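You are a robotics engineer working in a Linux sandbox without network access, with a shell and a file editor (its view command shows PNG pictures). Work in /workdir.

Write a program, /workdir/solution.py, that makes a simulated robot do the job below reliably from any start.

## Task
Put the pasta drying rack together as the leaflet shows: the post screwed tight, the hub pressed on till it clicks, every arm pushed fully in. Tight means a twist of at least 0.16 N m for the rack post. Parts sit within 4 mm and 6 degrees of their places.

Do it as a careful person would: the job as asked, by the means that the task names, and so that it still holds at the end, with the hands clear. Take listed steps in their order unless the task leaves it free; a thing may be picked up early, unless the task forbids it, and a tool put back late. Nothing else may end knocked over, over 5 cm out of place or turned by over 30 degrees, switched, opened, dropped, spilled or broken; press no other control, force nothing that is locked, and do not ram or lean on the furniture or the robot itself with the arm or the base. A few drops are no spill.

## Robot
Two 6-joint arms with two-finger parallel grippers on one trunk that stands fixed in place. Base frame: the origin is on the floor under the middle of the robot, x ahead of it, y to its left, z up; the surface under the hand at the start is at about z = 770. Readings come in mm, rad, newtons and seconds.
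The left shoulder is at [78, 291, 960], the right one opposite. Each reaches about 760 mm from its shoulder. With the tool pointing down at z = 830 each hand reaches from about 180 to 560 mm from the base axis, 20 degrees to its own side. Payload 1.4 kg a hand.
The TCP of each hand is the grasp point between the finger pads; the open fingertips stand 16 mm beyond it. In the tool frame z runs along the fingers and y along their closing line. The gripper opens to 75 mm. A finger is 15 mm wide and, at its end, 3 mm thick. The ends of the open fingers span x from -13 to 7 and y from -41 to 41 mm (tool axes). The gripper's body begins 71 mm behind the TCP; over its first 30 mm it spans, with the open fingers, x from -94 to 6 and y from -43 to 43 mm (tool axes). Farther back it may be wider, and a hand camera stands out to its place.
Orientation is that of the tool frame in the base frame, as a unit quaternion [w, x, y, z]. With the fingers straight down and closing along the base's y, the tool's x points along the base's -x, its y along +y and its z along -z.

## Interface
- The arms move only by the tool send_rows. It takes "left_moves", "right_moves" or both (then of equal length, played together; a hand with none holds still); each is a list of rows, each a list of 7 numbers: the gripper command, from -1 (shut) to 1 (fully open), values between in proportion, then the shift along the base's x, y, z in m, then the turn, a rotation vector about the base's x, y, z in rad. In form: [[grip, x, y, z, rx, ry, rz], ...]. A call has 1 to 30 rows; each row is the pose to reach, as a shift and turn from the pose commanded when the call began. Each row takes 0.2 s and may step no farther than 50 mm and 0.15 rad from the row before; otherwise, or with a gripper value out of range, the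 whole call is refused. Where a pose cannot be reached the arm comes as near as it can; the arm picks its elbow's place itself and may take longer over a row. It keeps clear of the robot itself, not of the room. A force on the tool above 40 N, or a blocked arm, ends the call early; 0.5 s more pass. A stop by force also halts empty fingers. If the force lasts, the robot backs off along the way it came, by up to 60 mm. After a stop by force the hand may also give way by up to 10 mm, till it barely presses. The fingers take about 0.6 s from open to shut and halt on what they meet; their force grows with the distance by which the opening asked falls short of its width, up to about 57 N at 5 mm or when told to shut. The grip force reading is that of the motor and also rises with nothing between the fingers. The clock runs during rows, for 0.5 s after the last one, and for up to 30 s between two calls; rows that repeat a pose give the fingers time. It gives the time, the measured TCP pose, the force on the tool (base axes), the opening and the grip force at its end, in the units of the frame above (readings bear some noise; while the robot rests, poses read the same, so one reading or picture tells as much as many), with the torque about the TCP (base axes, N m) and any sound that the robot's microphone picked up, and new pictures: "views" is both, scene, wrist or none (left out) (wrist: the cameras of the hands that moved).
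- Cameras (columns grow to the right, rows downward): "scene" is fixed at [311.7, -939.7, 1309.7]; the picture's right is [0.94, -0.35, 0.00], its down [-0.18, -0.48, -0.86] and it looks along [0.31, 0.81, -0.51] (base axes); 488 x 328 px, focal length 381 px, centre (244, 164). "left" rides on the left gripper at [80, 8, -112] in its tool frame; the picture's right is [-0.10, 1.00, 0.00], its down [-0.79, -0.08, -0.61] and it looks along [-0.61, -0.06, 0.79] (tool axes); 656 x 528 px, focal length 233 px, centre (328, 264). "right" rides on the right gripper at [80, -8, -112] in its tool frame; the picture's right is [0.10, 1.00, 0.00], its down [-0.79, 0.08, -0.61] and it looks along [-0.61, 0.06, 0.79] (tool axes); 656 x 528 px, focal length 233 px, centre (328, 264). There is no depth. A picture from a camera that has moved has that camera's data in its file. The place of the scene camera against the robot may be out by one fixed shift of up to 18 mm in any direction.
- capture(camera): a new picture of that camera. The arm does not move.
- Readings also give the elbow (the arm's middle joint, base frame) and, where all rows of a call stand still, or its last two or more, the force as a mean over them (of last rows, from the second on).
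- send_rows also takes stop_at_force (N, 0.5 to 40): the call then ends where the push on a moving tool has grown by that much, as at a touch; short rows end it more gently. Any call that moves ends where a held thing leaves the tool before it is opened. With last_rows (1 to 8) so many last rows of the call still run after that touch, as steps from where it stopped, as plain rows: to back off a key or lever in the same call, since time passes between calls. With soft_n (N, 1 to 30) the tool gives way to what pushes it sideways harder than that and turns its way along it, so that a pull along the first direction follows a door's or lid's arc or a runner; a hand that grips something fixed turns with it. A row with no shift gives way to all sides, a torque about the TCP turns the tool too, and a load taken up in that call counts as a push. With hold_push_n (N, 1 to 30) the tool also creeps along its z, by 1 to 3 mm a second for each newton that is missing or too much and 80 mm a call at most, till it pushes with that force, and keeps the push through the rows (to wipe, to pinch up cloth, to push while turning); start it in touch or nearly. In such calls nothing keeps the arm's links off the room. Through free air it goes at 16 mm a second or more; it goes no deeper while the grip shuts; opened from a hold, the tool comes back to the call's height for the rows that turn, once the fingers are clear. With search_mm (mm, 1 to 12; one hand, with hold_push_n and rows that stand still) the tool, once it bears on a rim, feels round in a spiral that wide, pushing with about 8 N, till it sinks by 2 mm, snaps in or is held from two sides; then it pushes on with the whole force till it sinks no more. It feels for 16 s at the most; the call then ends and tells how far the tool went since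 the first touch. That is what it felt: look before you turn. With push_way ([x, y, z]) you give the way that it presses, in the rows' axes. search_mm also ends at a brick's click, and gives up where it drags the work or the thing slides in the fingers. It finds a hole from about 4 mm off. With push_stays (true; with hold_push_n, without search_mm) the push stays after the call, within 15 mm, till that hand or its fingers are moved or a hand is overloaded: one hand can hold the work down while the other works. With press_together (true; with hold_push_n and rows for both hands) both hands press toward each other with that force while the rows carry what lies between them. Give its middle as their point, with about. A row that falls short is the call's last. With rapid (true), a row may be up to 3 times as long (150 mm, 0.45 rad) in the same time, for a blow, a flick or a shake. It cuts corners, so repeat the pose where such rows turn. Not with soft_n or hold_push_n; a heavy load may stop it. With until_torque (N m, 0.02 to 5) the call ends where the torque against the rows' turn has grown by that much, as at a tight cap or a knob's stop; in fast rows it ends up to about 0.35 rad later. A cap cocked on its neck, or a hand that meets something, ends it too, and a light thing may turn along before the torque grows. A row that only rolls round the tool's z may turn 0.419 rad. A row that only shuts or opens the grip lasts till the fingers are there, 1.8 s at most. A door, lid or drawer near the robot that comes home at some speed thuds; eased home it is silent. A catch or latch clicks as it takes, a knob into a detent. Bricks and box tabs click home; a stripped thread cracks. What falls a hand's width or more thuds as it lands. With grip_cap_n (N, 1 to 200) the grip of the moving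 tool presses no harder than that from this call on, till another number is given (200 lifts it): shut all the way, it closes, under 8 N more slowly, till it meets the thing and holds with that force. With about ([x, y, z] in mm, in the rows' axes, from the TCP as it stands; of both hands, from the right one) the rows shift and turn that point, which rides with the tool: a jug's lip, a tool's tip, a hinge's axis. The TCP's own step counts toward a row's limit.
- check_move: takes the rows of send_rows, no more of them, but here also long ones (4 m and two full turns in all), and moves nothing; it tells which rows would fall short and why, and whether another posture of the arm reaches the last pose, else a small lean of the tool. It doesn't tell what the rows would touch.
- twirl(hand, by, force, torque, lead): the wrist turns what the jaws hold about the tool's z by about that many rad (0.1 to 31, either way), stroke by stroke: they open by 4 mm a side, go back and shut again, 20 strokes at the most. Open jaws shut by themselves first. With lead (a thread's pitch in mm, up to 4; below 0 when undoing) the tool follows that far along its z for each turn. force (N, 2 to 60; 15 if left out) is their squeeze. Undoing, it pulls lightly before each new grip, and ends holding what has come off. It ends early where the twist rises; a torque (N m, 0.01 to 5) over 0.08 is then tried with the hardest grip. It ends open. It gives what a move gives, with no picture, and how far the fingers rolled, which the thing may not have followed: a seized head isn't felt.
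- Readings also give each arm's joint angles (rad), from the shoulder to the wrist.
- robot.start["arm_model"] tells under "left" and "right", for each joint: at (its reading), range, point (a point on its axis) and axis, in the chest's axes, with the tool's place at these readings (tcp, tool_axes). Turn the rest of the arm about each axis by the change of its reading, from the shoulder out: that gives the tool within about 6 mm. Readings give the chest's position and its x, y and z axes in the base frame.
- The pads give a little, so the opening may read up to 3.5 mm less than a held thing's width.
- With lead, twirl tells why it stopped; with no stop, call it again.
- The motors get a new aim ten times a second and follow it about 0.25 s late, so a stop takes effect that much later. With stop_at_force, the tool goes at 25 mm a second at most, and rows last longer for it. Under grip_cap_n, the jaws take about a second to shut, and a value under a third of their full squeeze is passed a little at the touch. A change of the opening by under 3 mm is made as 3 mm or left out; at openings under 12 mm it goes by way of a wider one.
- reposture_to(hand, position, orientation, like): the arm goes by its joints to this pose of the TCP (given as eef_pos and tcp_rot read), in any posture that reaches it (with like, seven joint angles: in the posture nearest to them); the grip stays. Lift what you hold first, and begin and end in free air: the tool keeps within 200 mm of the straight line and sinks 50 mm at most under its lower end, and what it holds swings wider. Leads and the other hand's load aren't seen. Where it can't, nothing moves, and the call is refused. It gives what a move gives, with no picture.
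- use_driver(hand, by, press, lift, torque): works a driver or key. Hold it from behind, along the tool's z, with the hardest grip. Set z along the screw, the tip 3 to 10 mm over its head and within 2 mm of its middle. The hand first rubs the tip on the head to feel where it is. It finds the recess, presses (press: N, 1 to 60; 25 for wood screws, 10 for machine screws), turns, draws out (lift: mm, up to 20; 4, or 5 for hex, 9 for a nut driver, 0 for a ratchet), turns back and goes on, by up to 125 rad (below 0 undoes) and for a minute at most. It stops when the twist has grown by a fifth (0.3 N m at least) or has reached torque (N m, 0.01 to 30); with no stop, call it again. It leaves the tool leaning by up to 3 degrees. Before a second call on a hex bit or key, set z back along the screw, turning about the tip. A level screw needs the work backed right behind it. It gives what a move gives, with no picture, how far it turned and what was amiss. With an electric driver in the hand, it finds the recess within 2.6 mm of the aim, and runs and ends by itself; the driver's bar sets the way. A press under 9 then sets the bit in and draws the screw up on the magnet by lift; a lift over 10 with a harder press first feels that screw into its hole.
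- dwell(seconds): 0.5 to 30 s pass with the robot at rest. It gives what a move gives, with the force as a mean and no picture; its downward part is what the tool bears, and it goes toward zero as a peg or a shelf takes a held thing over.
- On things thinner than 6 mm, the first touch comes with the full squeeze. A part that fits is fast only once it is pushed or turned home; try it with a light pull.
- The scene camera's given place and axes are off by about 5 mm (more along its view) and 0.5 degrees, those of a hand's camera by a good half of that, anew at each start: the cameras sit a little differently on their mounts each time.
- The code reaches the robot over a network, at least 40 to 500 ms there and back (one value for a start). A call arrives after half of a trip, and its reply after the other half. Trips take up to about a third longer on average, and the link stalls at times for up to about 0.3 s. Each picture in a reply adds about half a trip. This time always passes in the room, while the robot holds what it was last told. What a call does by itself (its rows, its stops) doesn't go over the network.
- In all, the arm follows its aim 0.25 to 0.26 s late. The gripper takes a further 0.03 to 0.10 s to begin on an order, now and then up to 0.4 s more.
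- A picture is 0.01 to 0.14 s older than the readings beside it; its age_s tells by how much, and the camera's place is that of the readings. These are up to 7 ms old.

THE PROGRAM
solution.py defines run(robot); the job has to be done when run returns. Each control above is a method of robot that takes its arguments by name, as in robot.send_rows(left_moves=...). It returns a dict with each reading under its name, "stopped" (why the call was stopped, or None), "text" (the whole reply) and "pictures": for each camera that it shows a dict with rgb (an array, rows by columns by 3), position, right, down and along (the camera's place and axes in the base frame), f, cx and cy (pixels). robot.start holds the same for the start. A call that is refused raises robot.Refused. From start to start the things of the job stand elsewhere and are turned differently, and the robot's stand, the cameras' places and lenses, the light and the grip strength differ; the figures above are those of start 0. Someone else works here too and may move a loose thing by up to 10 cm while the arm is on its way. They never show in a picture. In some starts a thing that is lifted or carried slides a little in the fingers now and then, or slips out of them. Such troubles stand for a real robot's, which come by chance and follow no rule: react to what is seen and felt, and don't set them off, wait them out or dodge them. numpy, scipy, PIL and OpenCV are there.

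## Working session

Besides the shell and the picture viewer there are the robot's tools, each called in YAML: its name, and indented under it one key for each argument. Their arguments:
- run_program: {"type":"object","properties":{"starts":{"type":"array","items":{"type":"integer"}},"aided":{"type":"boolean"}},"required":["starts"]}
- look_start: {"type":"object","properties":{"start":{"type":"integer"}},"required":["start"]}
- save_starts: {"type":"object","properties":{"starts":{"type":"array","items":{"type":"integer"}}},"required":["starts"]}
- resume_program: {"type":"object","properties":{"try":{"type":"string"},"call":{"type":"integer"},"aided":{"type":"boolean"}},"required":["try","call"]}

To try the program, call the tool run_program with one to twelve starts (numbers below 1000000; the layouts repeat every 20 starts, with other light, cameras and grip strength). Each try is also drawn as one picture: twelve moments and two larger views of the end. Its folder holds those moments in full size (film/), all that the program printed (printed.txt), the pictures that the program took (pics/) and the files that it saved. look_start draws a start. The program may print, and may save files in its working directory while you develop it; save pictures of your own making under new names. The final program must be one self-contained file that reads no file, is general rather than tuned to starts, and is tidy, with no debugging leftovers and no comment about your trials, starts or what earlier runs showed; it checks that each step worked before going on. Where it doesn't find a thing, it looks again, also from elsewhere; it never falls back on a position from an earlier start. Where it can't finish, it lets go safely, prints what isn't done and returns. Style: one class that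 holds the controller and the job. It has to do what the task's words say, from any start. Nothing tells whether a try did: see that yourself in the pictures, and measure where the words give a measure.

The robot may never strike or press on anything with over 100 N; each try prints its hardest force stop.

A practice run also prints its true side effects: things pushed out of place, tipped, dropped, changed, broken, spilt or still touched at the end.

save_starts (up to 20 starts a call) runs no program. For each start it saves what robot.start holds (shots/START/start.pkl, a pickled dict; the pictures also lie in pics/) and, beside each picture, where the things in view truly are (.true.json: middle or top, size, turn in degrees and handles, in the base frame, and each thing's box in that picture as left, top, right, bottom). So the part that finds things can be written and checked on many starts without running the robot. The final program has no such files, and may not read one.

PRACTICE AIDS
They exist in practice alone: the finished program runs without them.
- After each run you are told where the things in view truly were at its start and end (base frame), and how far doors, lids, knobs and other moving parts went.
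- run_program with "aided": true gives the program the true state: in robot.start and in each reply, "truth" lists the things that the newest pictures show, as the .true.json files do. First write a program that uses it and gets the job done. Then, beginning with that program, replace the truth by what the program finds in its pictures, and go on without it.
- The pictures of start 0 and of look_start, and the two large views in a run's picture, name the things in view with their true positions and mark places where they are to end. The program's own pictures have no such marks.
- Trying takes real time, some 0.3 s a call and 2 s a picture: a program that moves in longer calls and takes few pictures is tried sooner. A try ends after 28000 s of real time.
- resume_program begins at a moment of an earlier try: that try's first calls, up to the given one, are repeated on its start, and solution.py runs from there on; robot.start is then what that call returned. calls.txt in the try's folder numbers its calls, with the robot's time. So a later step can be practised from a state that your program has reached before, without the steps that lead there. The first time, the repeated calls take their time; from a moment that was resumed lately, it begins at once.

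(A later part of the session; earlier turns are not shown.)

```bash
cd /workdir && cat src/f_see.py
```

```text
    # ------------------------------------------------------------ seeing

    def shoot(self, *hands):
        """New pictures from these hands, with the state of both hands at that moment."""
        self.play(*[(hand, [hand.aim]) for hand in hands], views="wrist")
        return Record(views=[(hand, make_view(self.now["pictures"][hand.name])) for hand in hands],
                      joints=[self.joints(hand) for hand in self.hands], slack=[hand.slack for hand in self.hands],
                      grippers=[gripper_shape(self.gap(hand)) for hand in self.hands])

    def tools_at(self, moment):
        return [self.tool(*state) for state in zip(self.hands, moment.joints, moment.slack)]

    def camera_at(self, moment):
        hand = moment.views[0][0]
        return self.tools_at(moment)[hand.index] @ hand.mount

    def adjust(self, moments, measured, loose, widths, play=PLAY, misread=0.0):
        """Fits the joints and the loose (thing, doubt) pairs to the edges of the measured parts.

        Nothing changes until the result's accept() is called.
        """
        parts = measured + [part for part in self.known() if part not in measured]
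        shots = [(k, hand, view) for k, moment in enumerate(moments) for hand, view in moment.views]
        spread = np.zeros((1 + len(moments), 2, 6))
        spread[0] = misread
        for k, hand, _ in shots:
            spread[1 + k, hand.index] = play
        spread = np.vstack([spread.reshape(-1, 6)] + [amount for _, amount in loose])
        state = np.vstack([hand.offset for hand in self.hands] + [moment.slack for moment in moments] + [np.zeros((len(loose), 6))])
        free, before = spread > 0, [thing.local for thing, _ in loose]

        def apply(x):
            values = state.copy()
            values[free] = x
            values = iter(values)
            for hand in self.hands:
                self.set_offset(hand, next(values))
            for moment in moments:
                moment.slack = [next(values), next(values)]
            for (thing, _), local in zip(loose, before):
                thing.local = varied(local, next(values), thing.kind.middle)

        def place(x):
            apply(x)
            tools = [self.tools_at(moment) for moment in moments]
            return np.array([inverse(tools[k][hand.index] @ hand.mount) @ np.array([self.pose(part, tools[k]) for part in parts] + tools[k])
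                             for k, hand, _ in shots])

        shapes = [[part.kind.shape for part in parts] + moments[k].grippers for k, _, _ in shots]
        result = fit([view for _, _, view in shots], shapes, len(measured), place, spread[free], widths, state[free])
        result.accept, result.undo = lambda: apply(result.x), lambda: apply(state[free])
        result.undo()
        return result

    def match(self, moment, measured, loose, widths):
        """Like adjust. But a part's sides fit wherever it has slid along its axis, so ends that are not found are sought along it."""
        first = result = self.adjust([moment], measured, loose, widths)
        for part, amount in loose:
            k = measured.index(part)
            if amount[2] > 0.6 and result.ends_matched[k] < 0.6 * result.ends_shown[k] + 2 and result.matched[k] > 0.25 * result.shown[k]:
                result.accept()
                self.slide_to_ends(moment, part, amount)
                result = self.adjust([moment], measured, loose, NEAR)
        first.undo()
        return result

    def slide_to_ends(self, moment, part, amount):
        """Moves the part along its axis to where its outline fits best."""
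        local, shifts, fits, scores = part.local, np.arange(-part.kind.slide, part.kind.slide + 1, 4.0), [], []
        if part.parent in self.parts:
            shifts = shifts[shifts >= min(0, self.depth(part) - part.seat.depth - 2)]
        for shift in shifts:
            part.local = local @ frame(Z * shift)
            fits.append(self.adjust([moment], [part], [(part, amount)], (9, 5, 2.5), 0.0))
            misses = fits[-1].shown[0] - fits[-1].matched[0] + fits[-1].ends_shown[0]
            scores.append(fits[-1].ends_matched[0] - 0.4 * misses - 2 * bool(shift))
        fits[np.argmax(scores)].accept()

    def look(self, hands, loose, widths=NEAR, measured=None):
        """Measures the loose (part, doubt) pairs in new pictures, and returns those parts that it didn't recognise.

        Until the first of them fits, it is also tried from the edges of its doubt.
        """
        moment, measured, (subject, amount) = self.shoot(*hands), measured or self.known(), loose[0]
        families = np.array([[self.rides_on(part, thing) for part in measured] for thing, _ in loose])
        steps = [np.zeros(6)] + [far * step for far in (3, -3, 7, -7) for step in np.diag(amount)[[5, 4, 3, 0, 1]] if step.any()]
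        local, best = subject.local, self.match(moment, measured, loose, widths)
        for step in steps:
            if share_found(best, families)[0] < CLEAR:
                subject.local = varied(local, step, subject.kind.middle)
                result = self.match(moment, measured, [(thing, 2 * spread) for thing, spread in loose], WIDE)
                if share_found(result, families)[0] > share_found(best, families)[0] + 0.03:
                    best = result
        subject.local = local
        if share_found(best, families)[0] > FAINT:
            best.accept()
            for hand in hands:
                hand.slack = moment.slack[hand.index]
        return [thing for (thing, _), share in zip(loose, share_found(best, families)) if share <= FAINT]

    def confirm(self, hands, loose, widths=NEAR, measured=None):
        """Looks, and gives a part up as lost if it is neither seen in its place nor in a hand."""
        for part in self.look(hands, loose, widths, measured):
            part.lost = part.parent is self.board
            raise RuntimeError(f"the {part.name} is not seen where it should be")

    def plan_at(self, moment, height):
        hand, view = moment.views[0]
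        return plan_of(view, self.camera_at(moment), self.tools_at(moment)[hand.index], moment.grippers[hand.index], self.level() + height)

    def is_taken(self, part):
        """Whether the part would lie mostly inside another one."""
        others = [carry_beads(self.pose(other), other.kind.beads) for other in self.known() if other is not part]
        return bool(others) and np.mean(gaps_between(carry_beads(self.pose(part), part.kind.beads), np.vstack(others)).min(axis=1) < 0) > 0.4

    def sight(self, moment, part):
        """Poses in which the lost part's outline fits a patch of its stuff in the picture, each with the share that fits."""
        kind, last, slack, sightings = part.kind, part.local, moment.slack, []
        plan = self.plan_at(moment, kind.height)
        for _, place, yaw in find_patches(plan, kind)[:10] if plan else []:
            for angle in yaw + np.array(kind.yaws) * DEG:
                part.local = rod_frame(place + Z * kind.height, angle) @ frame(-kind.middle) if kind.lies else frame(place, turn(Z * angle))
                if not self.is_taken(part):
                    result = self.adjust([moment], [part], [(part, 2 * kind.loose)], WIDE, 0.7 * PLAY)
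                    result.accept()
                    sightings.append((share_found(result, [1]), part.local))
                    moment.slack = slack
        part.local = last
        return sightings

    def spot_lost(self, moments):
        for kind in KINDS.values():
            lost = [part for part in self.parts if part.lost and part.kind is kind]
            sightings = [one for moment in moments for one in self.sight(moment, lost[0])] if lost else []
            for share, local in sorted(sightings, key=lambda one: -one[0]):
                if lost and share > kind.sure:
                    part, last = lost[0], lost[0].local
                    part.local = local
                    if self.is_taken(part):
                        part.local = last
                    else:
                        lost.pop(0).lost = False

    def calibrate_mount(self, hand, moments):
        """Finds how the camera sits on the hand from the outline of the open fingers."""
        views = [view for moment in moments for owner, view in moment.views if owner is hand]
        result = fit(views, [[OPEN_FINGERS]] * len(views), 1, lambda x: np.array([[inverse(nudged(hand.mount, x))]] * len(views)),
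                     doubt(2.5, 2.5, 2.5, 0.25, 0.25, 0.25), WIDE)
        hand.mount = nudged(hand.mount, result.x)

    def calibrate_roughly(self, moments):
        """Finds the joints' offsets with which the rays to the landmarks of the room meet."""
        landmarks = [find_landmarks(view, moment.grippers[hand.index], inverse(hand.mount))
                     for moment in moments for hand, view in moment.views]
        pairs = [(a, b, shared_rays(landmarks[a], landmarks[b])) for a, b in combinations(range(len(moments)), 2)]

        def misses(guess):
            for hand, offset in zip(self.hands, guess.reshape(2, 6)):
                self.set_offset(hand, offset)
            cameras = [self.camera_at(moment) for moment in moments]
            return np.concatenate([ray_misses(cameras[a], cameras[b], rays) for a, b, rays in pairs])

        offsets = np.zeros(12)
        for scale in np.geomspace(10, 0.5, 12):
            offsets = settle(misses, offsets, np.tile(MISREAD, 2), 0.5, [scale] * 3, 1.0)[0]
        misses(offsets)

    def calibrate_finely(self, moments):
        """Finds the parts in the pictures, and fits them and the joints' offsets to all the pictures at once."""
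        self.spot_lost(moments)
        loose = [(part, part.kind.loose) for part in self.known()] + [(self.board, doubt(z=3))]
        if self.known():
            self.adjust(moments, self.known(), loose, WIDE, 0.7 * PLAY, MISREAD).accept()

    def survey(self):
        """Looks over the work area with both hands, corrects their cameras and joints by it, and finds the parts."""
        moments = []
        for hand in self.hands:
            self.take_command(hand)
        for hand in self.hands:
            for (x, y), stance in OVERVIEWS:
                self.travel(hand, self.facing(hand, np.array([x, hand.side * y, self.level()]), stance))
                moments.append(self.shoot(hand))
            self.park(hand)
            self.calibrate_mount(hand, moments)
        self.calibrate_roughly(moments)
        for _ in range(2):
            self.calibrate_finely(moments)
        self.board.area = board_area([self.plan_at(moment, 0) for moment in moments])
        self.board.cradles = [carry_beads(self.pose(part), part.kind.beads + [0, 0, 0, 12]) for part in self.known() if part.kind.lies]

    def search(self):
        """Looks for the lost parts, first where they were last and then all over the work area."""
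        targets = [self.middle(part) for part in self.parts if part.lost and part.local is not None]
        targets += [np.array([x, side * y, 0.0]) for (x, y), _ in OVERVIEWS for side in (-1, 1)]
        for target in targets:
            for hand in self.by_distance(target):
                if not any(part.lost for part in self.parts):
                    return
                pose = self.viewpoint(hand, np.r_[target[:2], self.level()], SEARCH_STANCES)
                if pose is not None and not self.held(hand):
                    self.travel(hand, pose)
                    self.take_stock(self.shoot(hand))
                    self.park(hand)

    def take_stock(self, moment):
        """Checks the loose parts that the picture shows well, and looks in it for the lost ones."""
        parts = self.known()
        if parts:
            result = self.adjust([moment], parts, [], WIDE)
            result.accept()
            for part, shown, matched in zip(parts, result.shown, result.matched):
                part.lost = part.parent is self.board and shown > 30 and matched < 0.2 * shown
        self.spot_lost([moment])
```

```bash
cd /workdir && cat src/g_job.py src/h_run.py
```

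```text
    # ------------------------------------------------------------ picking up and joining

    def close_on(self, hand, width):
        self.set_opening(hand, 0.0)
        if abs(self.gap(hand) - width) > 3.5:
            raise RuntimeError(f"the {hand.name} fingers stand {self.gap(hand):.1f} mm apart instead of {width:.1f}")

    def grasp(self, hand, part, grip):
        """Closes the hand on the part; the grip is the tool's pose in the part."""
        def above(height):
            return shifted(self.pose(part) @ grip, Z * height)

        self.set_opening(hand, part.kind.opening)
        self.travel(hand, above(42))
        self.confirm([hand], [(part, part.kind.loose)], WIDE, [part])
        self.land_within(hand, above(14), -Z, (4, 4))
        self.confirm([hand], [(part, part.kind.loose / 3)], NEAR, [part])
        self.land_within(hand, above(0), -Z, (3, 3))
        self.close_on(hand, part.kind.width)
        self.attach(part, hand)

    def fetch(self, hand, part, grip):
        part.home = part.local
        self.grasp(hand, part, grip)
        self.move(hand, shifted(self.tool(hand), Z * 40))
        self.confirm([hand], [(part, part.kind.slip)], WIDE, [part])

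    def put_down(self, hand):
        """Lays the held part back where it was taken from."""
        part = self.held(hand)
        goal = self.tool(hand, self.solve(hand, self.board.local @ part.home @ inverse(part.local))[0])
        lowest = carry_beads(goal @ part.local, part.kind.beads)[:, 2].min()
        goal = shifted(goal, Z * (carry_beads(self.board.local @ part.home, part.kind.beads)[:, 2].min() - lowest))
        self.travel(hand, shifted(goal, Z * 40))
        self.move(hand, goal, pace=10)
        self.set_opening(hand, part.kind.opening)
        part.parent, part.local, part.troubles = self.board, part.home, 0
        self.move(hand, shifted(self.tool(hand), Z * 45))

    def mouth(self, seat):
        return self.pose(self.owner(seat)) @ seat.mouth

    def owner(self, seat):
        return self.foot if seat is STUD else self.post if seat is TENON else self.hub

    def depth(self, part):
        return -carry(inverse(self.mouth(part.seat)), self.pose(part)[:3, 3])[2]

    def presenting(self, hand, local, mouth, height):
        """The tool's pose that puts a part, held in that way, on the mouth's axis and so far before it."""
        axes = tool_frame(ZERO, bearing(mouth[:3, 3] - hand.base), 45 * DEG)[:3, :3]
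        axes = turn_onto(axes @ local[:3, 2], mouth[:3, 2]) @ axes
        return frame(carry(mouth, Z * height) - axes @ local[:3, 3], axes)

    def suits(self, hand, part, grip, mouth):
        """Whether the hand can take the part by that grip, and bring it to the mouth."""
        tool, room = self.pose(part) @ grip, self.clearance(hand, [part, self.other(hand)], part.kind.opening)
        goals = [self.presenting(hand, inverse(grip), mouth, height) for height in (30, -15)]
        return room(tool) > 0 and self.can_reach(hand, tool, shifted(tool, Z * 40), *goals)

    def rod_grip(self, distance, pitch, sense, lift):
        """The grip on a lying rod so far from its origin, heading along its z (sense 1) or against it."""
        return inverse(rod_frame(ZERO, 0.0)) @ tool_frame(X * distance + Z * lift, 0.0 if sense > 0 else np.pi, pitch * DEG)

    def observe(self, hand, target, stances):
        """Brings a free hand to where its camera sees the target."""
        pose = self.viewpoint(hand, target, stances)
        if pose is None:
            raise RuntimeError(f"the {hand.name} hand finds no place to look from")
        self.travel(hand, pose)

    def look_at_joint(self, part, share, widths=NEAR):
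        """The (part, doubt) pairs and the other terms of a look with both cameras at a part near its seat."""
        return self.hands, [(part, share * part.kind.slip), (self.foot, share * doubt(5, 5, 0, 0, 0, 3))], widths, self.rack() + [part]

    def push(self, hand, forces):
        """Pushes the held part into its seat with each force in turn, and yields its depth after each.

        A hand that holds the rack pushes back, so that the rack doesn't tip.
        """
        part, holder = self.held(hand), self.other(hand)
        mouth, rest = self.mouth(part.seat), self.joints(holder)
        for force in forces:
            joints = self.reach(hand, self.presenting(hand, part.local, mouth, -3 - min(self.depth(part), part.seat.depth)))
            lead = self.give(hand, joints, -force * mouth[:3, 2], point=part.local[:3, 3])
            tracks = [(hand, [self.neutral(hand, joints) + hand.landing.fix + lead] * 2)]
            if holder.hold:
                tracks.append((holder, [rest + self.give(holder, rest, 0.8 * force * mouth[:3, 2])] * 2))
            if not self.play(*tracks, may_stop=True):
                return
            yield self.depth(part)

    def ease(self, hand):
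        self.relax(*[one for one in self.hands if one is hand or one.hold])

    def enter(self, hand, seat, forces, stances=()):
        """Lines the held part up with the seat and starts it in, with no more than the given forces."""
        part = self.held(hand)
        part.seat = seat

        def before(height, aside=ZERO):
            return self.presenting(hand, part.local, self.mouth(seat) @ frame(aside), height)

        for first in (True, False, False):
            if first or length(before(30)[:3, 3] - self.tool(hand)[:3, 3]) > 20:
                self.travel(hand, before(30))
                if stances and first:
                    self.observe(self.other(hand), self.mouth(seat)[:3, 3], stances)
                self.confirm(*self.look_at_joint(part, 1.0, WIDE))
            if self.is_in_seat(part):
                return
        self.land(hand, before(16), -self.mouth(seat)[:3, 2])
        for aside in [ZERO] * 3 + [1.2 * heading(angle * DEG) for angle in (0, 180, 90, 270)]:
            way = -self.mouth(seat)[:3, 2]
            self.land(hand, before(5, aside), way)
            planned = self.tool(hand, self.reach(hand, before(5)))
            self.confirm(*self.look_at_joint(part, 0.4))
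            if length(before(5)[:3, 3] - planned[:3, 3]) > 4:
                continue
            self.land(hand, before(1, aside), way, beyond=3.5)
            if any(depth > 3.5 for depth in self.push(hand, forces)):
                return
            self.ease(hand)
            self.move(hand, before(10))
        raise RuntimeError(f"the {part.name} does not go into its seat")

    def release(self, hand):
        """Leaves the held part in its seat, and draws the hand back."""
        part = self.held(hand)
        self.ease(hand)
        self.attach(part, self.owner(part.seat))
        self.set_opening(hand, part.kind.opening + 10)
        self.withdraw(hand, 55)

    # ------------------------------------------------------------ turning the rack

    def centre(self):
        return self.pose(self.foot)[:3, 3]

    def around(self, hold, yaw, shift=ZERO):
        return tool_frame(self.centre() + shift + Z * hold.height, yaw, hold.pitch)

    def span(self, hand, hold, shift=ZERO):
        """The yaws, in rising order, at which the hand can hold the rack."""
        room, middle, yaws = self.clearance(hand, [self.foot, self.post, self.hub]), bearing(self.centre() - hand.base), []
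        for angles in (range(0, 75, 5), range(-5, -75, -5)):
            for yaw in middle + np.array(angles) * DEG:
                pose = self.around(hold, yaw, shift)
                if room(pose) < 5 or not self.can_reach(hand, pose, spare=0.25):
                    break
                yaws.append(yaw)
        if len(yaws) < 3:
            raise RuntimeError(f"the {hand.name} hand has no room to turn the rack")
        return sorted(yaws)

    def swing(self, hand, start, yaw, shift=ZERO, **wrench):
        """Swings the tool from a pose round the post till it is at the yaw, and shifts it on the way."""
        angle, arm = wrap(yaw - yaw_of(start)), (start[:3, 3] - self.centre()) * [1, 1, 0]
        arm = arm - start[:3, 1] * (arm @ start[:3, 1])
        shares = np.linspace(0, 1, int(abs(angle) / (7.4 * DEG)) + 2)[1:]
        poses = [nudged(start, np.r_[turn(Z * angle * share) @ arm - arm + shift * share, Z * angle * share]) for share in shares]
        self.move(hand, *poses, pace=60, **wrench)

    def see_rack(self, hands):
        self.confirm(hands, [(self.foot, doubt(4, 4, 0, 0, 0, 5 * self.hub.fast))], WIDE, self.rack())

    def take_hold(self, hand, hold, yaw):
        """Closes the hand on the rack at that yaw."""
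        self.set_opening(hand, 62.0)
        if not hand.hold:
            entries = [self.around(hold, one) for one in sorted(self.span(hand, hold), key=lambda one: abs(one - yaw))]
            entries = [shifted(pose, -50 * pose[:3, 2]) for pose in entries]
            self.travel(hand, next((pose for pose in entries if self.can_reach(hand, pose)), entries[0]))
            self.see_rack([hand])
            self.move(hand, self.around(hold, yaw_of(self.tool(hand))), pace=15)
        hand.hold, hand.landing = hold, None
        self.swing(hand, self.around(hold, yaw_of(self.tool(hand))), yaw)
        self.see_rack([hand])
        self.land_within(hand, self.around(hold, yaw), self.tool(hand)[:3, 2], hold.tolerance)
        self.close_on(hand, hold.width)

    def stroke(self, hand, yaw, shift):
        """Turns the post clockwise till the hand is at the yaw, leading it aside by the shift, and returns the twist that it met.

        Once the post is tight the foot turns along, and while it does, it slides freely.
        """
        hold, before = hand.hold, self.tool(hand)
        wrench = dict(force=Z * hold.lift + shift / 25, torque=-Z * FOOT_TORQUE) if self.post.fast else dict(force=-Z * 1.5)
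        self.swing(hand, before, yaw, shift, **wrench)
        twist = -self.twist(hand)
        self.relax(hand)
        if self.post.fast or twist > TIGHT:
            after = self.tool(hand)
            self.foot.local = nudged(self.foot.local, np.r_[after[:2, 3] - before[:2, 3], ZERO, wrap(yaw_of(after) - yaw_of(before))])
        return twist

    def let_go(self, hand):
        if hand.hold:
            self.set_opening(hand, 70.0)
            hand.hold = None
            self.withdraw(hand, 55)

    def retire(self, hand):
        self.let_go(hand)
        self.park(hand)

    def place_for_rack(self, cost):
        """The cheapest place to which the foot can slide without leaving the board or meeting anything."""
        free = cv2.dilate(self.board.area, np.ones((9, 9), np.uint8))
        loose = [carry_beads(self.pose(part), part.kind.beads) for part in self.known() if part.parent is self.board and part is not self.foot]
        for ball in np.vstack(loose + self.board.cradles):
            cv2.circle(free, cells_of(ball[:3]).round().astype(int).tolist(), int(ball[3] / CELL) + 1, 0, -1)
        room = cv2.distanceTransform(free, cv2.DIST_L2, 5) * CELL
        least = np.min([sample(room, cells_of(self.centre() + share * (PLAN - self.centre()))) for share in (0.3, 0.55, 0.8, 1)], axis=0)
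        reaches = [np.linalg.norm(PLAN[..., :2] - hand.base[:2], axis=2) for hand in self.hands]
        total = cost(*reaches) + 5 * np.maximum(FOOT_RADIUS + 8 - least, 0)
        return PLAN[np.unravel_index(total.argmin(), total.shape)] + Z * self.level()

    def walk(self, goal):
        """Moves the rack by turning it with the hand's middle led toward the goal, stroke by stroke."""
        hand = self.by_distance((self.centre() + goal) / 2)[0]
        for _ in range(8):
            way = goal - self.centre()
            if length(way) < 16:
                break
            self.retire(self.other(hand))
            shift = way / np.ceil(length(way) / 65)
            self.take_hold(hand, POST_HOLD, self.span(hand, POST_HOLD)[-1])
            self.stroke(hand, self.span(hand, POST_HOLD, shift)[2], shift)
        self.let_go(hand)

    # ------------------------------------------------------------ the steps of the leaflet

    def need(self, *parts):
        if any(part.lost for part in parts):
            raise RuntimeError(f"the {next(part for part in parts if part.lost).name} has not been found")

    def carrier(self, part, seat, grips):
        """The hand that holds the part; if none does yet, the nearest that has a suitable grip fetches it."""
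        if part.parent is self.board:
            choices = ((hand, grip) for hand in self.by_distance(self.centre()) for grip in grips(hand))
            hand, grip = next((pair for pair in choices if self.suits(pair[0], part, pair[1], self.mouth(seat))), (None, None))
            if hand is None:
                raise RuntimeError(f"no hand can take the {part.name} as it lies")
            self.retire(self.other(hand))
            self.fetch(hand, part, grip)
        return part.parent

    def stand_post(self):
        self.need(self.foot, self.post)
        hand = self.carrier(self.post, STUD, lambda hand: [self.rod_grip(distance, pitch, 1, 0.0)
                                                           for pitch in (90, 86, 82) for distance in (88, 80, 96)])
        self.enter(hand, STUD, (1, 2, 3, 4), STUD_STANCES)
        for depth in self.push(hand, (3, 5, 7, 9)):
            if depth > 8:
                break
        self.ease(hand)
        self.confirm(*self.look_at_joint(self.post, 0.4))
        if not self.is_in_seat(self.post):
            raise RuntimeError("the post has not gone onto the stud")
        self.post.parent, self.post.local = self.foot, STUD.mouth @ frame(-Z * THREAD_START)
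        self.set_opening(hand, 34.0)
        hand.hold = POST_HOLD

    def screw_post(self):
        """The strokes lead the foot back from where it creeps. That feigns a twist, so the last ones go without."""
        self.need(self.foot)
        hand = self.by_distance(self.centre())[0]
        place = self.centre() + 10 * heading(bearing(hand.base - self.centre()))
        self.retire(self.other(hand))
        for _ in range(24):
            yaws = self.span(hand, POST_HOLD)
            self.take_hold(hand, POST_HOLD, yaws[-1])
            nearly_down = self.depth(self.post) > STUD.depth - 1
            twist = self.stroke(hand, yaws[1], ZERO if nearly_down else np.clip(place - self.centre(), -10, 10))
            self.post.local = frame(Z * max(POST_SEAT, self.post.local[2, 3] - 0.4))
            if nearly_down and twist > TIGHT:
                break
        else:
            raise RuntimeError("the post does not tighten")
        self.set_opening(hand, 62.0)
        self.swing(hand, self.tool(hand), yaws[-1])
        self.observe(self.other(hand), self.mouth(STUD)[:3, 3], STUD_STANCES)
        self.confirm([self.other(hand)], [(self.foot, doubt(5, 5)), (self.post, doubt(z=2))], WIDE)
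        if self.depth(self.post) < STUD.depth - 1.5:
            raise RuntimeError("the post is not yet down on the foot")
        self.post.local, self.post.fast = frame(Z * POST_SEAT), True

    def seat_hub(self):
        """The hub takes a firm push, which an arm can give only near its shoulder, so the rack is first brought there."""
        self.need(self.foot, self.hub)
        if self.hub.parent is self.board:
            self.walk(self.place_for_rack(lambda *reaches: np.abs(np.minimum(*reaches) - PRESS_REACH) + 0.3 * np.maximum(*reaches)))
        hand = self.carrier(self.hub, TENON, lambda hand: [
            inverse(self.pose(self.hub)) @ self.facing(hand, carry(self.pose(self.hub), Z * KNOB_GRIP), (0, 0, pitch), outward)
            for pitch in (56, 48, 40, 30) for outward in (0, -20, 20)])
        self.enter(hand, TENON, (1.5, 3, 5), TENON_STANCES)
        self.press_hub(hand)

    def press_hub(self, hand):
        self.heard = ""
        for _ in self.push(hand, np.arange(6, 33, 2)):
            if self.heard:
                break
        self.release(hand)
        self.hub.local = frame(Z * self.hub.local[2, 3], turn(Z * bearing(self.hub.local[:3, 0])))
        self.confirm(self.hands, [(self.hub, doubt(0, 0, 2, 0, 0, 3)), (self.foot, doubt(3, 3))], WIDE, self.rack())
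        if not self.heard or self.depth(self.hub) < TENON.depth - 1.5:
            raise RuntimeError("the hub has not clicked home")
        self.hub.local[2, 3], self.hub.fast = POST_SHOULDER, True

    def press_hub_again(self):
        """Presses a hub that is on the tenon but not home, with the steepest grip that the hand has there."""
        self.need(self.foot)
        hand = self.by_distance(self.centre())[0]
        yaw = bearing(self.centre() - hand.base)
        holds = [Record(**{**vars(KNOB_HOLD), "pitch": pitch * DEG}) for pitch in range(66, 30, -3)]
        self.observe(self.other(hand), self.mouth(TENON)[:3, 3], TENON_STANCES)
        self.take_hold(hand, KNOB_HOLD, yaw)
        self.take_hold(hand, next((hold for hold in holds if self.can_reach(hand, self.around(hold, yaw))), KNOB_HOLD), yaw)
        hand.hold, hand.landing = None, Record(fix=np.zeros(6))
        self.attach(self.hub, hand)
        self.press_hub(hand)

    def place_rack(self):
        """Brings the rack to where both hands reach it well, and where its arms won't hang over the loose ones."""
        self.need(self.foot)
        lying = [self.middle(arm) for arm in self.arms if not arm.lost]
        nearest = np.min([np.linalg.norm(PLAN[..., :2] - place[:2], axis=2) for place in lying], axis=0, initial=1000)
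        goal = self.place_for_rack(lambda *reaches: np.maximum(*reaches) + 2 * np.maximum(WORK_REACH - np.minimum(*reaches), 0)
                                   + np.maximum(HUB_FLAT + ARM_LENGTH - ARM_DEPTH - nearest, 0))
        self.walk(goal)
        self.work_place = goal

    def toward(self, hand):
        """The direction from the rack in which the hand works at the hub."""
        return bearing(hand.base - self.centre()) - hand.side * OUTWARD

    def open_holes(self):
        """The holes that may be filled next: one cross is finished before the other is begun."""
        filled = [arm.seat for arm in self.arms if arm.parent is self.hub]
        free = [hole for hole in HOLES if hole not in filled]
        return [hole for hole in free if filled and hole.cross == filled[0].cross] or free

    def bring_hole(self, hand, holes):
        """Has the other hand turn the rack till one of the holes faces this hand, and keep hold of it."""
        def ahead(hole):
            return (bearing(self.mouth(hole)[:3, 2]) - self.toward(hand) + 15 * DEG) % (2 * np.pi) - 15 * DEG

        holder = self.other(hand)
        self.retire(hand)
        for _ in range(8):
            hole, yaws = min(holes, key=ahead), self.span(holder, KNOB_HOLD)
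            steady = np.clip(wrap(self.toward(holder) + np.pi), yaws[0], yaws[-1])
            if ahead(hole) > 9 * DEG:
                self.take_hold(holder, KNOB_HOLD, min(steady + ahead(hole), yaws[-1]))
                shift = np.clip(self.work_place - self.centre(), -12, 12)
                self.stroke(holder, max(yaw_of(self.tool(holder)) - ahead(hole), yaws[0]), shift)
                self.see_rack([holder])
            elif holder.hold and holder.opening == 0 and abs(yaw_of(self.tool(holder)) - steady) < 12 * DEG:
                return hole
            else:
                self.take_hold(holder, KNOB_HOLD, steady)
                self.relax(holder)
        raise RuntimeError("the rack does not turn as it should")

    def choose_arm(self):
        """The loose arm nearest to the rack that a hand can take and bring to the hub, with that hand and its grip."""
        lying = [arm for arm in self.arms if arm.parent is self.board and not arm.lost]
        lying.sort(key=lambda arm: level_distance(self.middle(arm), self.centre()) + 200 * bool(self.by_distance(self.middle(arm))[0].hold))
        for rank, pitch, arm in product((0, 1), (45, 52, 38), lying):
            hand = self.by_distance(self.middle(arm))[rank]
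            grip = self.rod_grip(ARM_GRIP, pitch, -1, max(4.0, 17.5 - self.middle(arm)[2] + self.level()))
            mouth = frame(self.pose(self.hub)[:3, 3], turn(Z * self.toward(hand))) @ HOLES[0].mouth
            for _ in range(2):
                arm.local = arm.local @ frame(Z * ARM_LENGTH, turn(X * np.pi))
                if self.suits(hand, arm, grip, mouth):
                    return arm, hand, grip
        raise RuntimeError("no hand can take a loose arm as it lies" if lying else "an arm has not been found")

    def fit_arm(self):
        self.need(self.foot)
        arm = next((arm for arm in self.arms if arm.parent in self.hands), None)
        arm, hand, grip = (arm, arm.parent, None) if arm else self.choose_arm()
        hole = self.bring_hole(hand, self.open_holes())
        if arm.parent is self.board:
            self.fetch(hand, arm, grip)
        self.enter(hand, hole, (3, 6, 8.5, 10))
        self.push_arm(hand)

    def push_arm(self, hand):
        arm, last = self.held(hand), 0.0
        for force, depth in zip(ARM_FORCES, self.push(hand, ARM_FORCES)):
            if force >= 11 and depth > ARM_DEPTH - 1 and depth < last + 0.5:
                break
            last = depth
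        self.release(hand)
        self.confirm(self.hands, [(arm, doubt(2, 1, 2, 1, 1.5)), (self.foot, doubt(3, 3, 0, 0, 0, 2))], WIDE, self.rack())
        if self.depth(arm) < ARM_DEPTH - 1.3:
            raise RuntimeError(f"the {arm.name} is not fully in")
        arm.fast = True

    def push_arm_again(self):
        self.need(self.foot)
        arm = next(arm for arm in self.arms if arm.parent is self.hub and not arm.fast)
        hand = min(self.hands, key=lambda hand: (bearing(self.mouth(arm.seat)[:3, 2]) - self.toward(hand) + 15 * DEG) % (2 * np.pi))
        self.bring_hole(hand, [arm.seat])
        self.grasp(hand, arm, self.rod_grip(ARM_GRIP, 45, -1, 4.0))
        self.push_arm(hand)

    def inspect(self):
        """Lets go of the finished rack and checks every arm once more with both cameras."""
        for hand in self.hands:
            self.let_go(hand)
        for hand in self.hands:
            self.observe(hand, self.mouth(TENON)[:3, 3], RACK_STANCES)
        self.see_rack(self.hands)
        unseen = self.look(self.hands, [(self.foot, doubt(1, 1, 0, 0, 0, 1))] + [(arm, doubt(1, 1, 2, 1, 1)) for arm in self.arms])
        for arm in self.arms:
            arm.fast = arm in unseen or self.depth(arm) > ARM_DEPTH - 3
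        self.inspected = all(arm.fast for arm in self.arms)

    # ------------------------------------------------------------ the whole job

    def next_step(self):
        if self.board.area is None:
            return self.survey
        if not self.post.fast:
            return self.screw_post if self.post.parent is self.foot else self.stand_post
        if not self.hub.fast:
            return self.press_hub_again if self.hub.parent is self.post else self.seat_hub
        if self.work_place is None:
            return self.place_rack
        if any(arm.parent is self.hub and not arm.fast for arm in self.arms):
            return self.push_arm_again
        if not all(arm.fast for arm in self.arms):
            return self.fit_arm
        return None if self.inspected else self.inspect

    def recover(self, keep=True):
        """After a setback: takes both hands off the work, and looks for what has been lost."""
        for hand in self.hands:
            part = self.held(hand)
            if part and self.gap(hand) < part.kind.width - 4:
                self.attach(part, self.board)
                part.lost, part.troubles = True, 0
            elif part and part.seat and self.is_in_seat(part):
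                self.release(hand)
        for hand in sorted(self.hands, key=lambda hand: bool(hand.hold)):
            part = self.held(hand)
            if part:
                part.troubles += 1
                if part.troubles > 1 or not keep:
                    self.put_down(hand)
            elif not hand.hold:
                self.set_opening(hand, max(hand.opening, self.gap(hand) + 20 * (hand.opening == 0), 38.0))
            self.retire(hand)
        if keep:
            self.search()

    def is_in_seat(self, part):
        x, y, z = carry(inverse(self.mouth(part.seat)), self.pose(part)[:3, 3])
        return np.hypot(x, y) < 6 and -30 < z < -3.5

    def run(self):
        setbacks, shaken = 0, False
        while self.next_step() and setbacks < MOST_SETBACKS:
            try:
                if shaken:
                    shaken = False
                    self.recover()
                self.next_step()()
            except (RuntimeError, self.robot.Refused) as trouble:
                print(f"Setback: {trouble}.")
                setbacks, shaken = setbacks + 1, True
        self.finish()

    def finish(self):
        """Leaves both hands empty and clear, and tells how far the job has come."""
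        for _ in range(3):
            try:
                self.recover(keep=False)
                break
            except (RuntimeError, self.robot.Refused) as trouble:
                print(f"Setback while letting go: {trouble}.")
        undone = [part.name for part in self.parts[1:] if not part.fast]
        print("Not fitted: " + ", ".join(undone) + "." if undone else "The rack is put together.")




def run(robot):
    RackBuilder(robot).run()
```

```bash
cd /workdir && cat src/z_dev.py mk.sh tmp/t_full.py lk.py sv.py; ls; ls tmp | head -80
```

```text
# ---------------------------------------------------------------- development harness
import pickle, time, traceback
np.set_printoptions(precision=2, suppress=True, linewidth=220, formatter={'float': lambda v: f'{round(v, 2) + 0:g}'})
STD = ('stops so far', 't:', 'left_', 'right_', 'chest', 'left joints', 'right joints')


import builtins
LOG = None


def print(*a, **k):
    if LOG is None or (a and isinstance(a[0], str) and a[0].startswith(('Setback', 'Not fitted', 'The rack', '!'))):
        builtins.print(*a, **k)
    if LOG is not None:
        builtins.print(*a, **k, file=LOG, flush=True)


def to_file():
    global LOG
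    LOG = open('log.txt', 'w')


class Dev(RackBuilder):
    n = 0

    def call(self, control, **a):
        super().call(control, **a)
        self.n += 1
        o = self.now
        extra = [l for l in o['text'].split('\n') if not l.startswith(STD)]
        if control != 'capture' and (extra or o['stopped']):
            print(('!' if 'thud' in str(extra) or o['stopped'] else '') + f'  [{self.n}] t={o["t"]}', control, str(o['stopped'])[:50], str(extra)[:90])

    def save(self, name):
        pickle.dump({k: v for k, v in self.__dict__.items() if k not in ('robot',)}, open(name + '.snap', 'wb'))

    @classmethod
    def restore(cls, robot, path):
        s = cls.__new__(cls)
        s.__dict__.update(pickle.load(open(path, 'rb')))
        s.robot = robot
        if robot is not None:
            s.now = robot.start
        for part in s.parts:
            part.kind = KINDS[part.name.split()[0]]
            part.seat = part.seat and next(x for x in [STUD, TENON] + HOLES if x.name == part.seat.name)
        for hand in s.hands:
            if not hasattr(hand, 'landing'):
                hand.landing = None
            if not hasattr(hand, 'plumb'):
                hand.shift, c = ZERO, hand.chain
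                hand.plumb = solve(c, tool_frame(c.points[0] + [300, 0, 100], 0.0, np.pi / 2), c.at, c.low, c.high)[0]
            hand.hold = hand.hold and (POST_HOLD if hand.hold.height < 200 else KNOB_HOLD)
        return s

    def calibrate_roughly(self, moments):
        self.moments = moments
        self.save('survey')
        del self.moments
        super().calibrate_roughly(moments)

    def report(self):
        print('level', round(self.level(), 1), 'offsets', [h.offset / DEG for h in self.hands])
        print(' '.join(f'{p.name[0]}:' + ('lost' if p.lost else ','.join(f'{v:.0f}' for v in self.middle(p))) for p in self.parts))

    def next_step(self):
        step = super().next_step()
        if step is None:
            return None

        def logged():
            print(f'== {step.__name__} call {self.n} t {self.now["t"]}', 'rack', None if self.foot.local is None else self.centre())
            self.save(f'c{self.n:04d}_{step.__name__}')
            try:
                step()
            except RuntimeError:
                print('   ', [f'{f.name}:{f.lineno}' for f in traceback.extract_tb(__import__('sys').exc_info()[2])][1:], 'call', self.n)
                raise
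            if step.__name__ == 'survey':
                self.report()
        return logged

    def adjust(self, moments, measured, loose, *a, **k):
        r = super().adjust(moments, measured, loose, *a, **k)
        self.fits.append((r, measured))
        return r

    fits, matches = [], []

    def match(self, moment, measured, *a):
        r = super().match(moment, measured, *a)
        self.matches.append((r, measured))
        return r

    def shoot(self, *hands):
        m = super().shoot(*hands)
        if self.pending:
            self.spec = self.pending
            self.pending = None
            self.save(f'l{self.n:04d}')
        return m

    pending = None

    def look(self, hands, loose, widths=NEAR, measured=None):
        self.pending = (hands, loose, widths, measured)
        before = [self.pose(p) for p, _ in loose]
        locs = [p.local for p, _ in loose]
        del self.fits[:], self.matches[:]
        out = super().look(hands, loose, widths, measured)
        txt = ''
        for (p, _), l0 in list(zip(loose, locs))[:3]:
            r, m = max(self.matches, key=lambda f: share_found(f[0], np.array([self.rides_on(q, loose[0][0]) for q in f[1]])))
            sh = share_found(r, np.array([self.rides_on(q, p) for q in m]))
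            d = inverse(l0) @ p.local
            txt += f' {p.name}:{sh:.2f} e{r.ends_matched[m.index(p)]:.0f}/{r.ends_shown[m.index(p)]:.0f} {np.r_[carry(d, p.kind.middle) - p.kind.middle, turn_of(d[:3, :3]) / DEG].round(1)}'
            if p.seat is not None and p.parent is not self.board and self.owner(p.seat) in self.known():
                q = inverse(self.mouth(p.seat)) @ self.pose(p)
                txt += f' AT {q[:3, 3].round(1)} tilt {(q[:2, 2] / DEG).round(1)}'
        print(f'  [{self.n}] look', ''.join(h.name[0] for h in hands), f'x{len(self.fits)}', txt, 'slack', [round(float(np.abs(h.slack).max() / DEG), 1) for h in hands], 'LOST' if out else '')
        return out

    def land(self, hand, goal, way, beyond=0.0):
        super().land(hand, goal, way, beyond)
        print(f'  [{self.n}] land', hand.name[0], (self.tool(hand)[:3, 3] - goal[:3, 3] - way * beyond).round(1))

    def push(self, hand, forces):
        out = []
        try:
            for f, d in zip(forces, super().push(hand, forces)):
                out.append(f'{f}:{d:.1f}')
                yield d
        finally:
            print(f'  [{self.n}] push', ' '.join(out))

    def stroke(self, hand, yaw, shift):
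        y0, c0 = yaw_of(self.tool(hand)), self.centre()
        tw = super().stroke(hand, yaw, shift)
        print(f'  [{self.n}] stroke {hand.name[0]} {y0 / DEG:.0f}->{yaw / DEG:.0f} got {yaw_of(self.tool(hand)) / DEG:.0f} twist {tw:.2f} shift {shift[:2].round()} moved {(self.centre() - c0)[:2].round()} at {self.centre()[:2].round()}')
        return tw

    def twist(self, hand):
        self.strained = (hand.aim - self.joints(hand)) / DEG
        return super().twist(hand)
#!/bin/bash
# mk.sh [tail.py] : builds rack.py (final form) and dev.py / solution.py (with the harness)
cd /workdir
cat src/[a-y]_*.py > rack.py
cat rack.py src/z_dev.py > devrack.py
cat devrack.py ${1:-/dev/null} > solution.py

MOST_SETBACKS = 8

def run(robot):
    to_file()
    Dev(robot).run()
"""lk.py run call [crop-radius] : redo a look offline and draw the fitted edges"""
import sys,glob
from devrack import *
from PIL import Image
def load(run,call):
    f=glob.glob(f'/workdir/runs/{run.rstrip("/")}{"" if run.endswith("/") else "*"}/l{int(call):04d}.snap')[0]
    s=Dev.restore(None,f); s.save=lambda n:0; s.play=lambda *a,**k:0
    return s
def draw(s,hands,parts,focus=None,rad=90,S=3,dots=True):
    m=RackBuilder.shoot(s,*hands); tools=s.tools_at(m); ims=[]
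    for h,v in m.views:
        back=inverse(tools[h.index]@h.mount); allp=parts+[p for p in s.known() if p not in parts]
        poses=back@np.array([s.pose(p,tools) for p in allp]+tools)
        body,pts,found,n,clear,w=mark_edges(v,[p.kind.shape for p in allp]+m.grippers,poses,len(parts),2)
        uv=project(np.einsum('nij,nj->ni',poses[body,:3,:3],pts[:,:3])+poses[body,:3,3],v.f,v.centre)
        ok=(np.abs(np.sum((uv-found)*n,1))<1)&(clear>.3)
        im=cv2.resize(s.now['pictures'][h.name]['rgb'].astype(np.uint8),None,fx=S,fy=S,interpolation=cv2.INTER_CUBIC)
        if dots:
          for p,g in zip(uv,ok): cv2.circle(im,tuple(((p+0.5)*S*16-8).astype(int).tolist()),14,(0,0,255) if g else (255,0,0),-1,cv2.LINE_AA,4)
        if focus is not None:
            c=np.clip(project(carry(back,focus),v.f,v.centre),rad,v.size-rad); im=im[int((c[1]-rad)*S):int((c[1]+rad)*S),int((c[0]-rad)*S):int((c[0]+rad)*S)]
        ims.append(im)
    return ims
def tile(ims,out='tmp/a.png',W=1400):
    x=y=h=w=0;pos=[]
    for im in ims:
        if x+im.shape[1]>W and x: x=0;y+=h;h=0
        pos.append((x,y));x+=im.shape[1];h=max(h,im.shape[0]);w=max(w,x)
    o=Image.new('RGB',(w,y+h))
    for im,p in zip(ims,pos):o.paste(Image.fromarray(im),p)
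    o.save(out)
if __name__=='__main__':
    ims=[]; rad=int(sys.argv[2])
    for a in sys.argv[3:]:
        s=load(sys.argv[1],a); s.n=int(a); hands,loose,widths,measured=s.spec
        loose=[(next(q for q in s.parts if q.name==p.name),d) for p,d in loose]
        s.look(hands,loose,widths,measured); p=loose[-1][0] if loose[-1][0] is not s.foot else loose[0][0]
        focus=s.pose(p)[:3,3] if p.seat else s.middle(p)
        if p is s.foot and s.hub.parent is s.post: focus=s.middle(s.hub)
        ims+=draw(s,hands,measured or s.known(),focus if rad else None,rad,max(1,round(230/rad)) if rad else 1)
    tile(ims)
"""sv.py : redo the surveys offline"""
import sys,glob,time,pickle
from devrack import *
from svd import put_truth
from multiprocessing import Pool
cv2.setNumThreads(1)
TRUE={}
for v in pickle.load(open('tmp/perview.pkl','rb')): TRUE.setdefault(v[0],[]).append(v[4])
def survey(f):
    s=Dev.restore(None,f); s.save=lambda n:0; ms=s.moments; out=f[5:16]
    put_truth(s); truth=[s.middle(p) for p in s.parts]
    for p in s.parts: p.lost=True; p.local=None
    t=time.process_time()
    def err():
        if f not in TRUE: return ''
        d=np.array([step_between(c,s.tools_at(m)[m.views[0][0].index]) for c,m in zip(TRUE[f],ms)])
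        return f' {np.linalg.norm(d[:,:3],axis=1).max():.0f}/{np.linalg.norm(d[:,3:],axis=1).max()/DEG:.1f}'
    RackBuilder.calibrate_roughly(s,ms); out+=err()
    log=[]; orig=s.sight
    def sight(m,p):
        r=orig(m,p)
        for sh,l in r:
            c=carry(s.board.local@l,p.kind.middle); d=min(length(c-x) for x,q in zip(truth,s.parts) if q.kind is p.kind)
            log.append((p.name.split()[0],d<22,sh))
        return r
    s.sight=sight
    for _ in range(2): s.calibrate_finely(ms); out+=err()+f' n={len(s.known())}'
    e=[min(length(s.middle(p)-x) for x,q in zip(truth,s.parts) if q.kind is p.kind) if not p.lost else -1 for p in s.parts]
    out+=f' lvl {s.level():.1f} err '+' '.join(f'{x:.0f}' for x in e)+' | '
    for k in KINDS:
        out+=f"{k[0]} {max([x[2] for x in log if x[0]==k and x[1]],default=0):.2f}/{max([x[2] for x in log if x[0]==k and not x[1]],default=0):.2f} "
    return out+f'sl {max(np.abs(m.slack).max() for m in ms)/DEG:.1f} '+f'cpu {time.process_time()-t:.0f}'
if __name__=='__main__':
    fs=sorted(f for a in sys.argv[1:] for f in glob.glob(f'runs/{a}*/survey.snap'))
    with Pool(2) as p:
        for o in p.imap(survey,fs): print(o)
__pycache__
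an1.py
an2.py
ctl.py
dbg.py
dev.py
devrack.py
exp.py
geo.py
kin.py
lk.py
mk.sh
mock.py
parts.py
pics
rack.py
runs
sf.py
sf2.py
sf3.py
sf4.py
sf5.py
sf6.py
sf7.py
shots
solution.py
src
start0
sv.py
svd.py
t1.py
t2.py
t3.py
t4.py
t5.py
tmp
vis.py
z.py
a.png
a.py
b.png
cls.py
det.py
e.py
f0_0.png
f10_0.png
f1_0.png
f2_0.png
f3_0.png
f4_0.png
f5_0.png
f6_0.png
f7_0.png
f8_0.png
f9_0.png
g_0.png
g_1.png
g_10.png
g_2.png
g_3.png
g_4.png
g_5.png
g_6.png
g_7.png
g_8.png
g_9.png
lag.py
lag2.py
leaf.png
maps.py
mean.png
mock.txt
offs.pkl
one.png
p.png
perview.pkl
plot.py
q.py
reach.py
scenes0.png
scenes1.png
slips.py
sub.py
t_full.py
t_survey.py
```

View /workdir/start0/pics/000_scene.png

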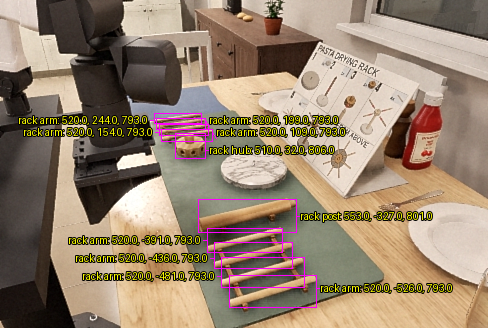

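```bash
cd /workdir && nproc && cat svd.py && ./mk.sh tmp/t_full.py && time OMP_NUM_THREADS=1 python3 sv.py 033 034
```

```text
2
from devrack import *
from lk import tile
import sys,glob
def overlay(s,m,parts,S=1,focus=None,rad=70):
    tools=s.tools_at(m); h,v=m.views[0]
    back=inverse(tools[h.index]@h.mount); allp=parts+[p for p in s.known() if p not in parts]
    poses=back@np.array([s.pose(p,tools) for p in allp]+tools)
    body,pts,found,n,clear,w=mark_edges(v,[p.kind.shape for p in allp]+m.grippers,poses,len(parts),2)
    uv=project(np.einsum('nij,nj->ni',poses[body,:3,:3],pts[:,:3])+poses[body,:3,3],v.f,v.centre)
    ok=(np.abs(np.sum((uv-found)*n,1))<1)&(clear>.3)
    im=cv2.resize(np.clip(v.tones*128,0,255).astype(np.uint8),None,fx=S,fy=S,interpolation=cv2.INTER_CUBIC)
    for p,g in zip(uv,ok): cv2.circle(im,tuple(((p+0.5)*S*16-8).astype(int).tolist()),12,(0,0,255) if g else (255,0,0),-1,cv2.LINE_AA,4)
    if focus is not None:
        c=np.clip(project(carry(back,focus),v.f,v.centre),rad,v.size-rad); im=im[int((c[1]-rad)*S):int((c[1]+rad)*S),int((c[0]-rad)*S):int((c[0]+rad)*S)]
    return im
def put_truth(s):
    L=s.level()
    s.foot.local=frame(np.array([638,-140,0.]))
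    s.post.local=rod_frame(np.array([553,-327,801.5-779.3]),0.0)@frame(-Z*107)
    s.hub.local=frame(np.array([510,32,0.]))
    for a,y in zip(s.arms,(-526,-481,-436,-391,109,154,199,244)): a.local=rod_frame(np.array([520,y,793-779.3]),0.0)@frame(-Z*77.5)
    for p in s.parts:p.lost=False
if __name__=='__main__':
    s=Dev.restore(None,glob.glob(f'runs/{sys.argv[1]}*/survey.snap')[0]); ms=s.moments
    put_truth(s)
    tile([overlay(s,m,s.parts)[:300] for m in ms])
    for h in s.hands: print(h.mount[:3,3])
033_start1/ n=10 n=11 lvl 779.9 err 2 1 2 2 2 2 2 2 2 10 7 | f 0.60/0.75 p 0.89/0.44 h 0.86/0.44 a 0.92/0.60 sl 0.3 cpu 13
033_start17 n=11 n=11 lvl 780.5 err 2 2 2 2 2 2 4 2 4 5 8 | f 0.70/0.22 p 0.91/0.50 h 0.81/0.00 a 0.92/0.75 sl 0.3 cpu 13
033_start22 n=11 n=11 lvl 780.1 err 2 1 2 2 1 1 1 1 2 9 11 | f 0.76/0.27 p 0.90/0.49 h 0.89/0.27 a 0.91/0.54 sl 0.3 cpu 12
033_start24 n=10 n=11 lvl 779.8 err 2 1 2 2 2 2 2 1 3 1 3 | f 0.75/0.35 p 0.90/0.48 h 0.84/0.28 a 0.92/0.63 sl 0.3 cpu 13
033_start25 n=11 n=11 lvl 780.9 err 2 1 2 2 2 4 2 2 6 2 5 | f 0.66/0.23 p 0.87/0.47 h 0.82/0.33 a 0.92/0.61 sl 0.2 cpu 13
033_start26 n=11 n=11 lvl 779.9 err 2 1 2 2 2 2 2 2 2 3 8 | f 0.73/0.20 p 0.88/0.42 h 0.81/0.19 a 0.92/0.54 sl 0.3 cpu 13
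033_start27 n=11 n=11 lvl 778.9 err 2 1 3 3 2 3 2 2 2 8 10 | f 0.77/0.74 p 0.90/0.44 h 0.85/0.07 a 0.90/0.64 sl 0.2 cpu 13
033_start28 n=11 n=11 lvl 780.3 err 2 1 2 2 2 2 2 2 3 6 5 | f 0.76/0.70 p 0.91/0.58 h 0.85/0.18 a 0.92/0.65 sl 0.3 cpu 13
034_start29 n=9 n=10 lvl 779.5 err -1 3 0 1 1 1 1 4 5 5 8 | f 0.52/0.24 p 0.88/0.48 h 0.85/0.33 a 0.92/0.69 sl 0.2 cpu 15
034_start30 n=11 n=11 lvl 780.1 err 2 1 2 1 1 2 1 2 2 6 10 | f 0.74/0.00 p 0.92/0.52 h 0.84/0.07 a 0.92/0.72 sl 0.3 cpu 13
034_start31 n=11 n=11 lvl 780.3 err 2 1 2 3 2 2 2 2 4 2 7 | f 0.79/0.00 p 0.92/0.62 h 0.85/0.31 a 0.91/0.74 sl 0.3 cpu 14
034_start32 n=10 n=10 lvl 778.6 err -1 3 1 2 1 1 1 1 2 4 6 | f 0.56/0.22 p 0.89/0.55 h 0.78/0.19 a 0.91/0.69 sl 0.2 cpu 13
034_start33 n=11 n=11 lvl 780.4 err 2 1 1 5 1 1 1 4 1 7 5 | f 0.79/0.00 p 0.85/0.47 h 0.85/0.10 a 0.90/0.68 sl 0.2 cpu 12
034_start34 n=11 n=11 lvl 779.9 err 2 1 2 1 1 2 1 2 2 6 11 | f 0.76/0.25 p 0.91/0.54 h 0.85/0.12 a 0.92/0.61 sl 0.3 cpu 13
034_start35 n=11 n=11 lvl 780.8 err 3 1 3 3 3 3 4 4 4 5 22 | f 0.73/0.74 p 0.90/0.43 h 0.81/0.00 a 0.91/0.82 sl 0.3 cpu 12
034_start36 n=11 n=11 lvl 779.6 err 3 2 3 2 3 2 2 2 3 8 11 | f 0.48/0.75 p 0.93/0.63 h 0.86/0.26 a 0.92/0.67 sl 0.3 cpu 13
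034_start37 n=11 n=11 lvl 780.1 err 2 1 2 2 2 3 1 1 1 7 10 | f 0.89/0.18 p 0.92/0.50 h 0.84/0.21 a 0.92/0.66 sl 0.4 cpu 13
034_start38 n=11 n=11 lvl 780.7 err 2 1 2 1 1 1 1 2 1 4 1 | f 0.73/0.24 p 0.89/0.45 h 0.86/0.10 a 0.92/0.70 sl 0.2 cpu 12
034_start39 n=11 n=11 lvl 780.8 err 2 2 2 3 3 2 2 7 3 3 2 | f 0.90/0.16 p 0.90/0.82 h 0.84/0.27 a 0.92/0.58 sl 0.4 cpu 12
034_start40 n=10 n=11 lvl 780.1 err 1 2 2 2 2 2 3 2 2 3 2 | f 0.63/0.21 p 0.89/0.46 h 0.80/0.32 a 0.92/0.60 sl 0.4 cpu 12
real	2m16.283s
user	4m13.435s
sys	0m2.616s
```

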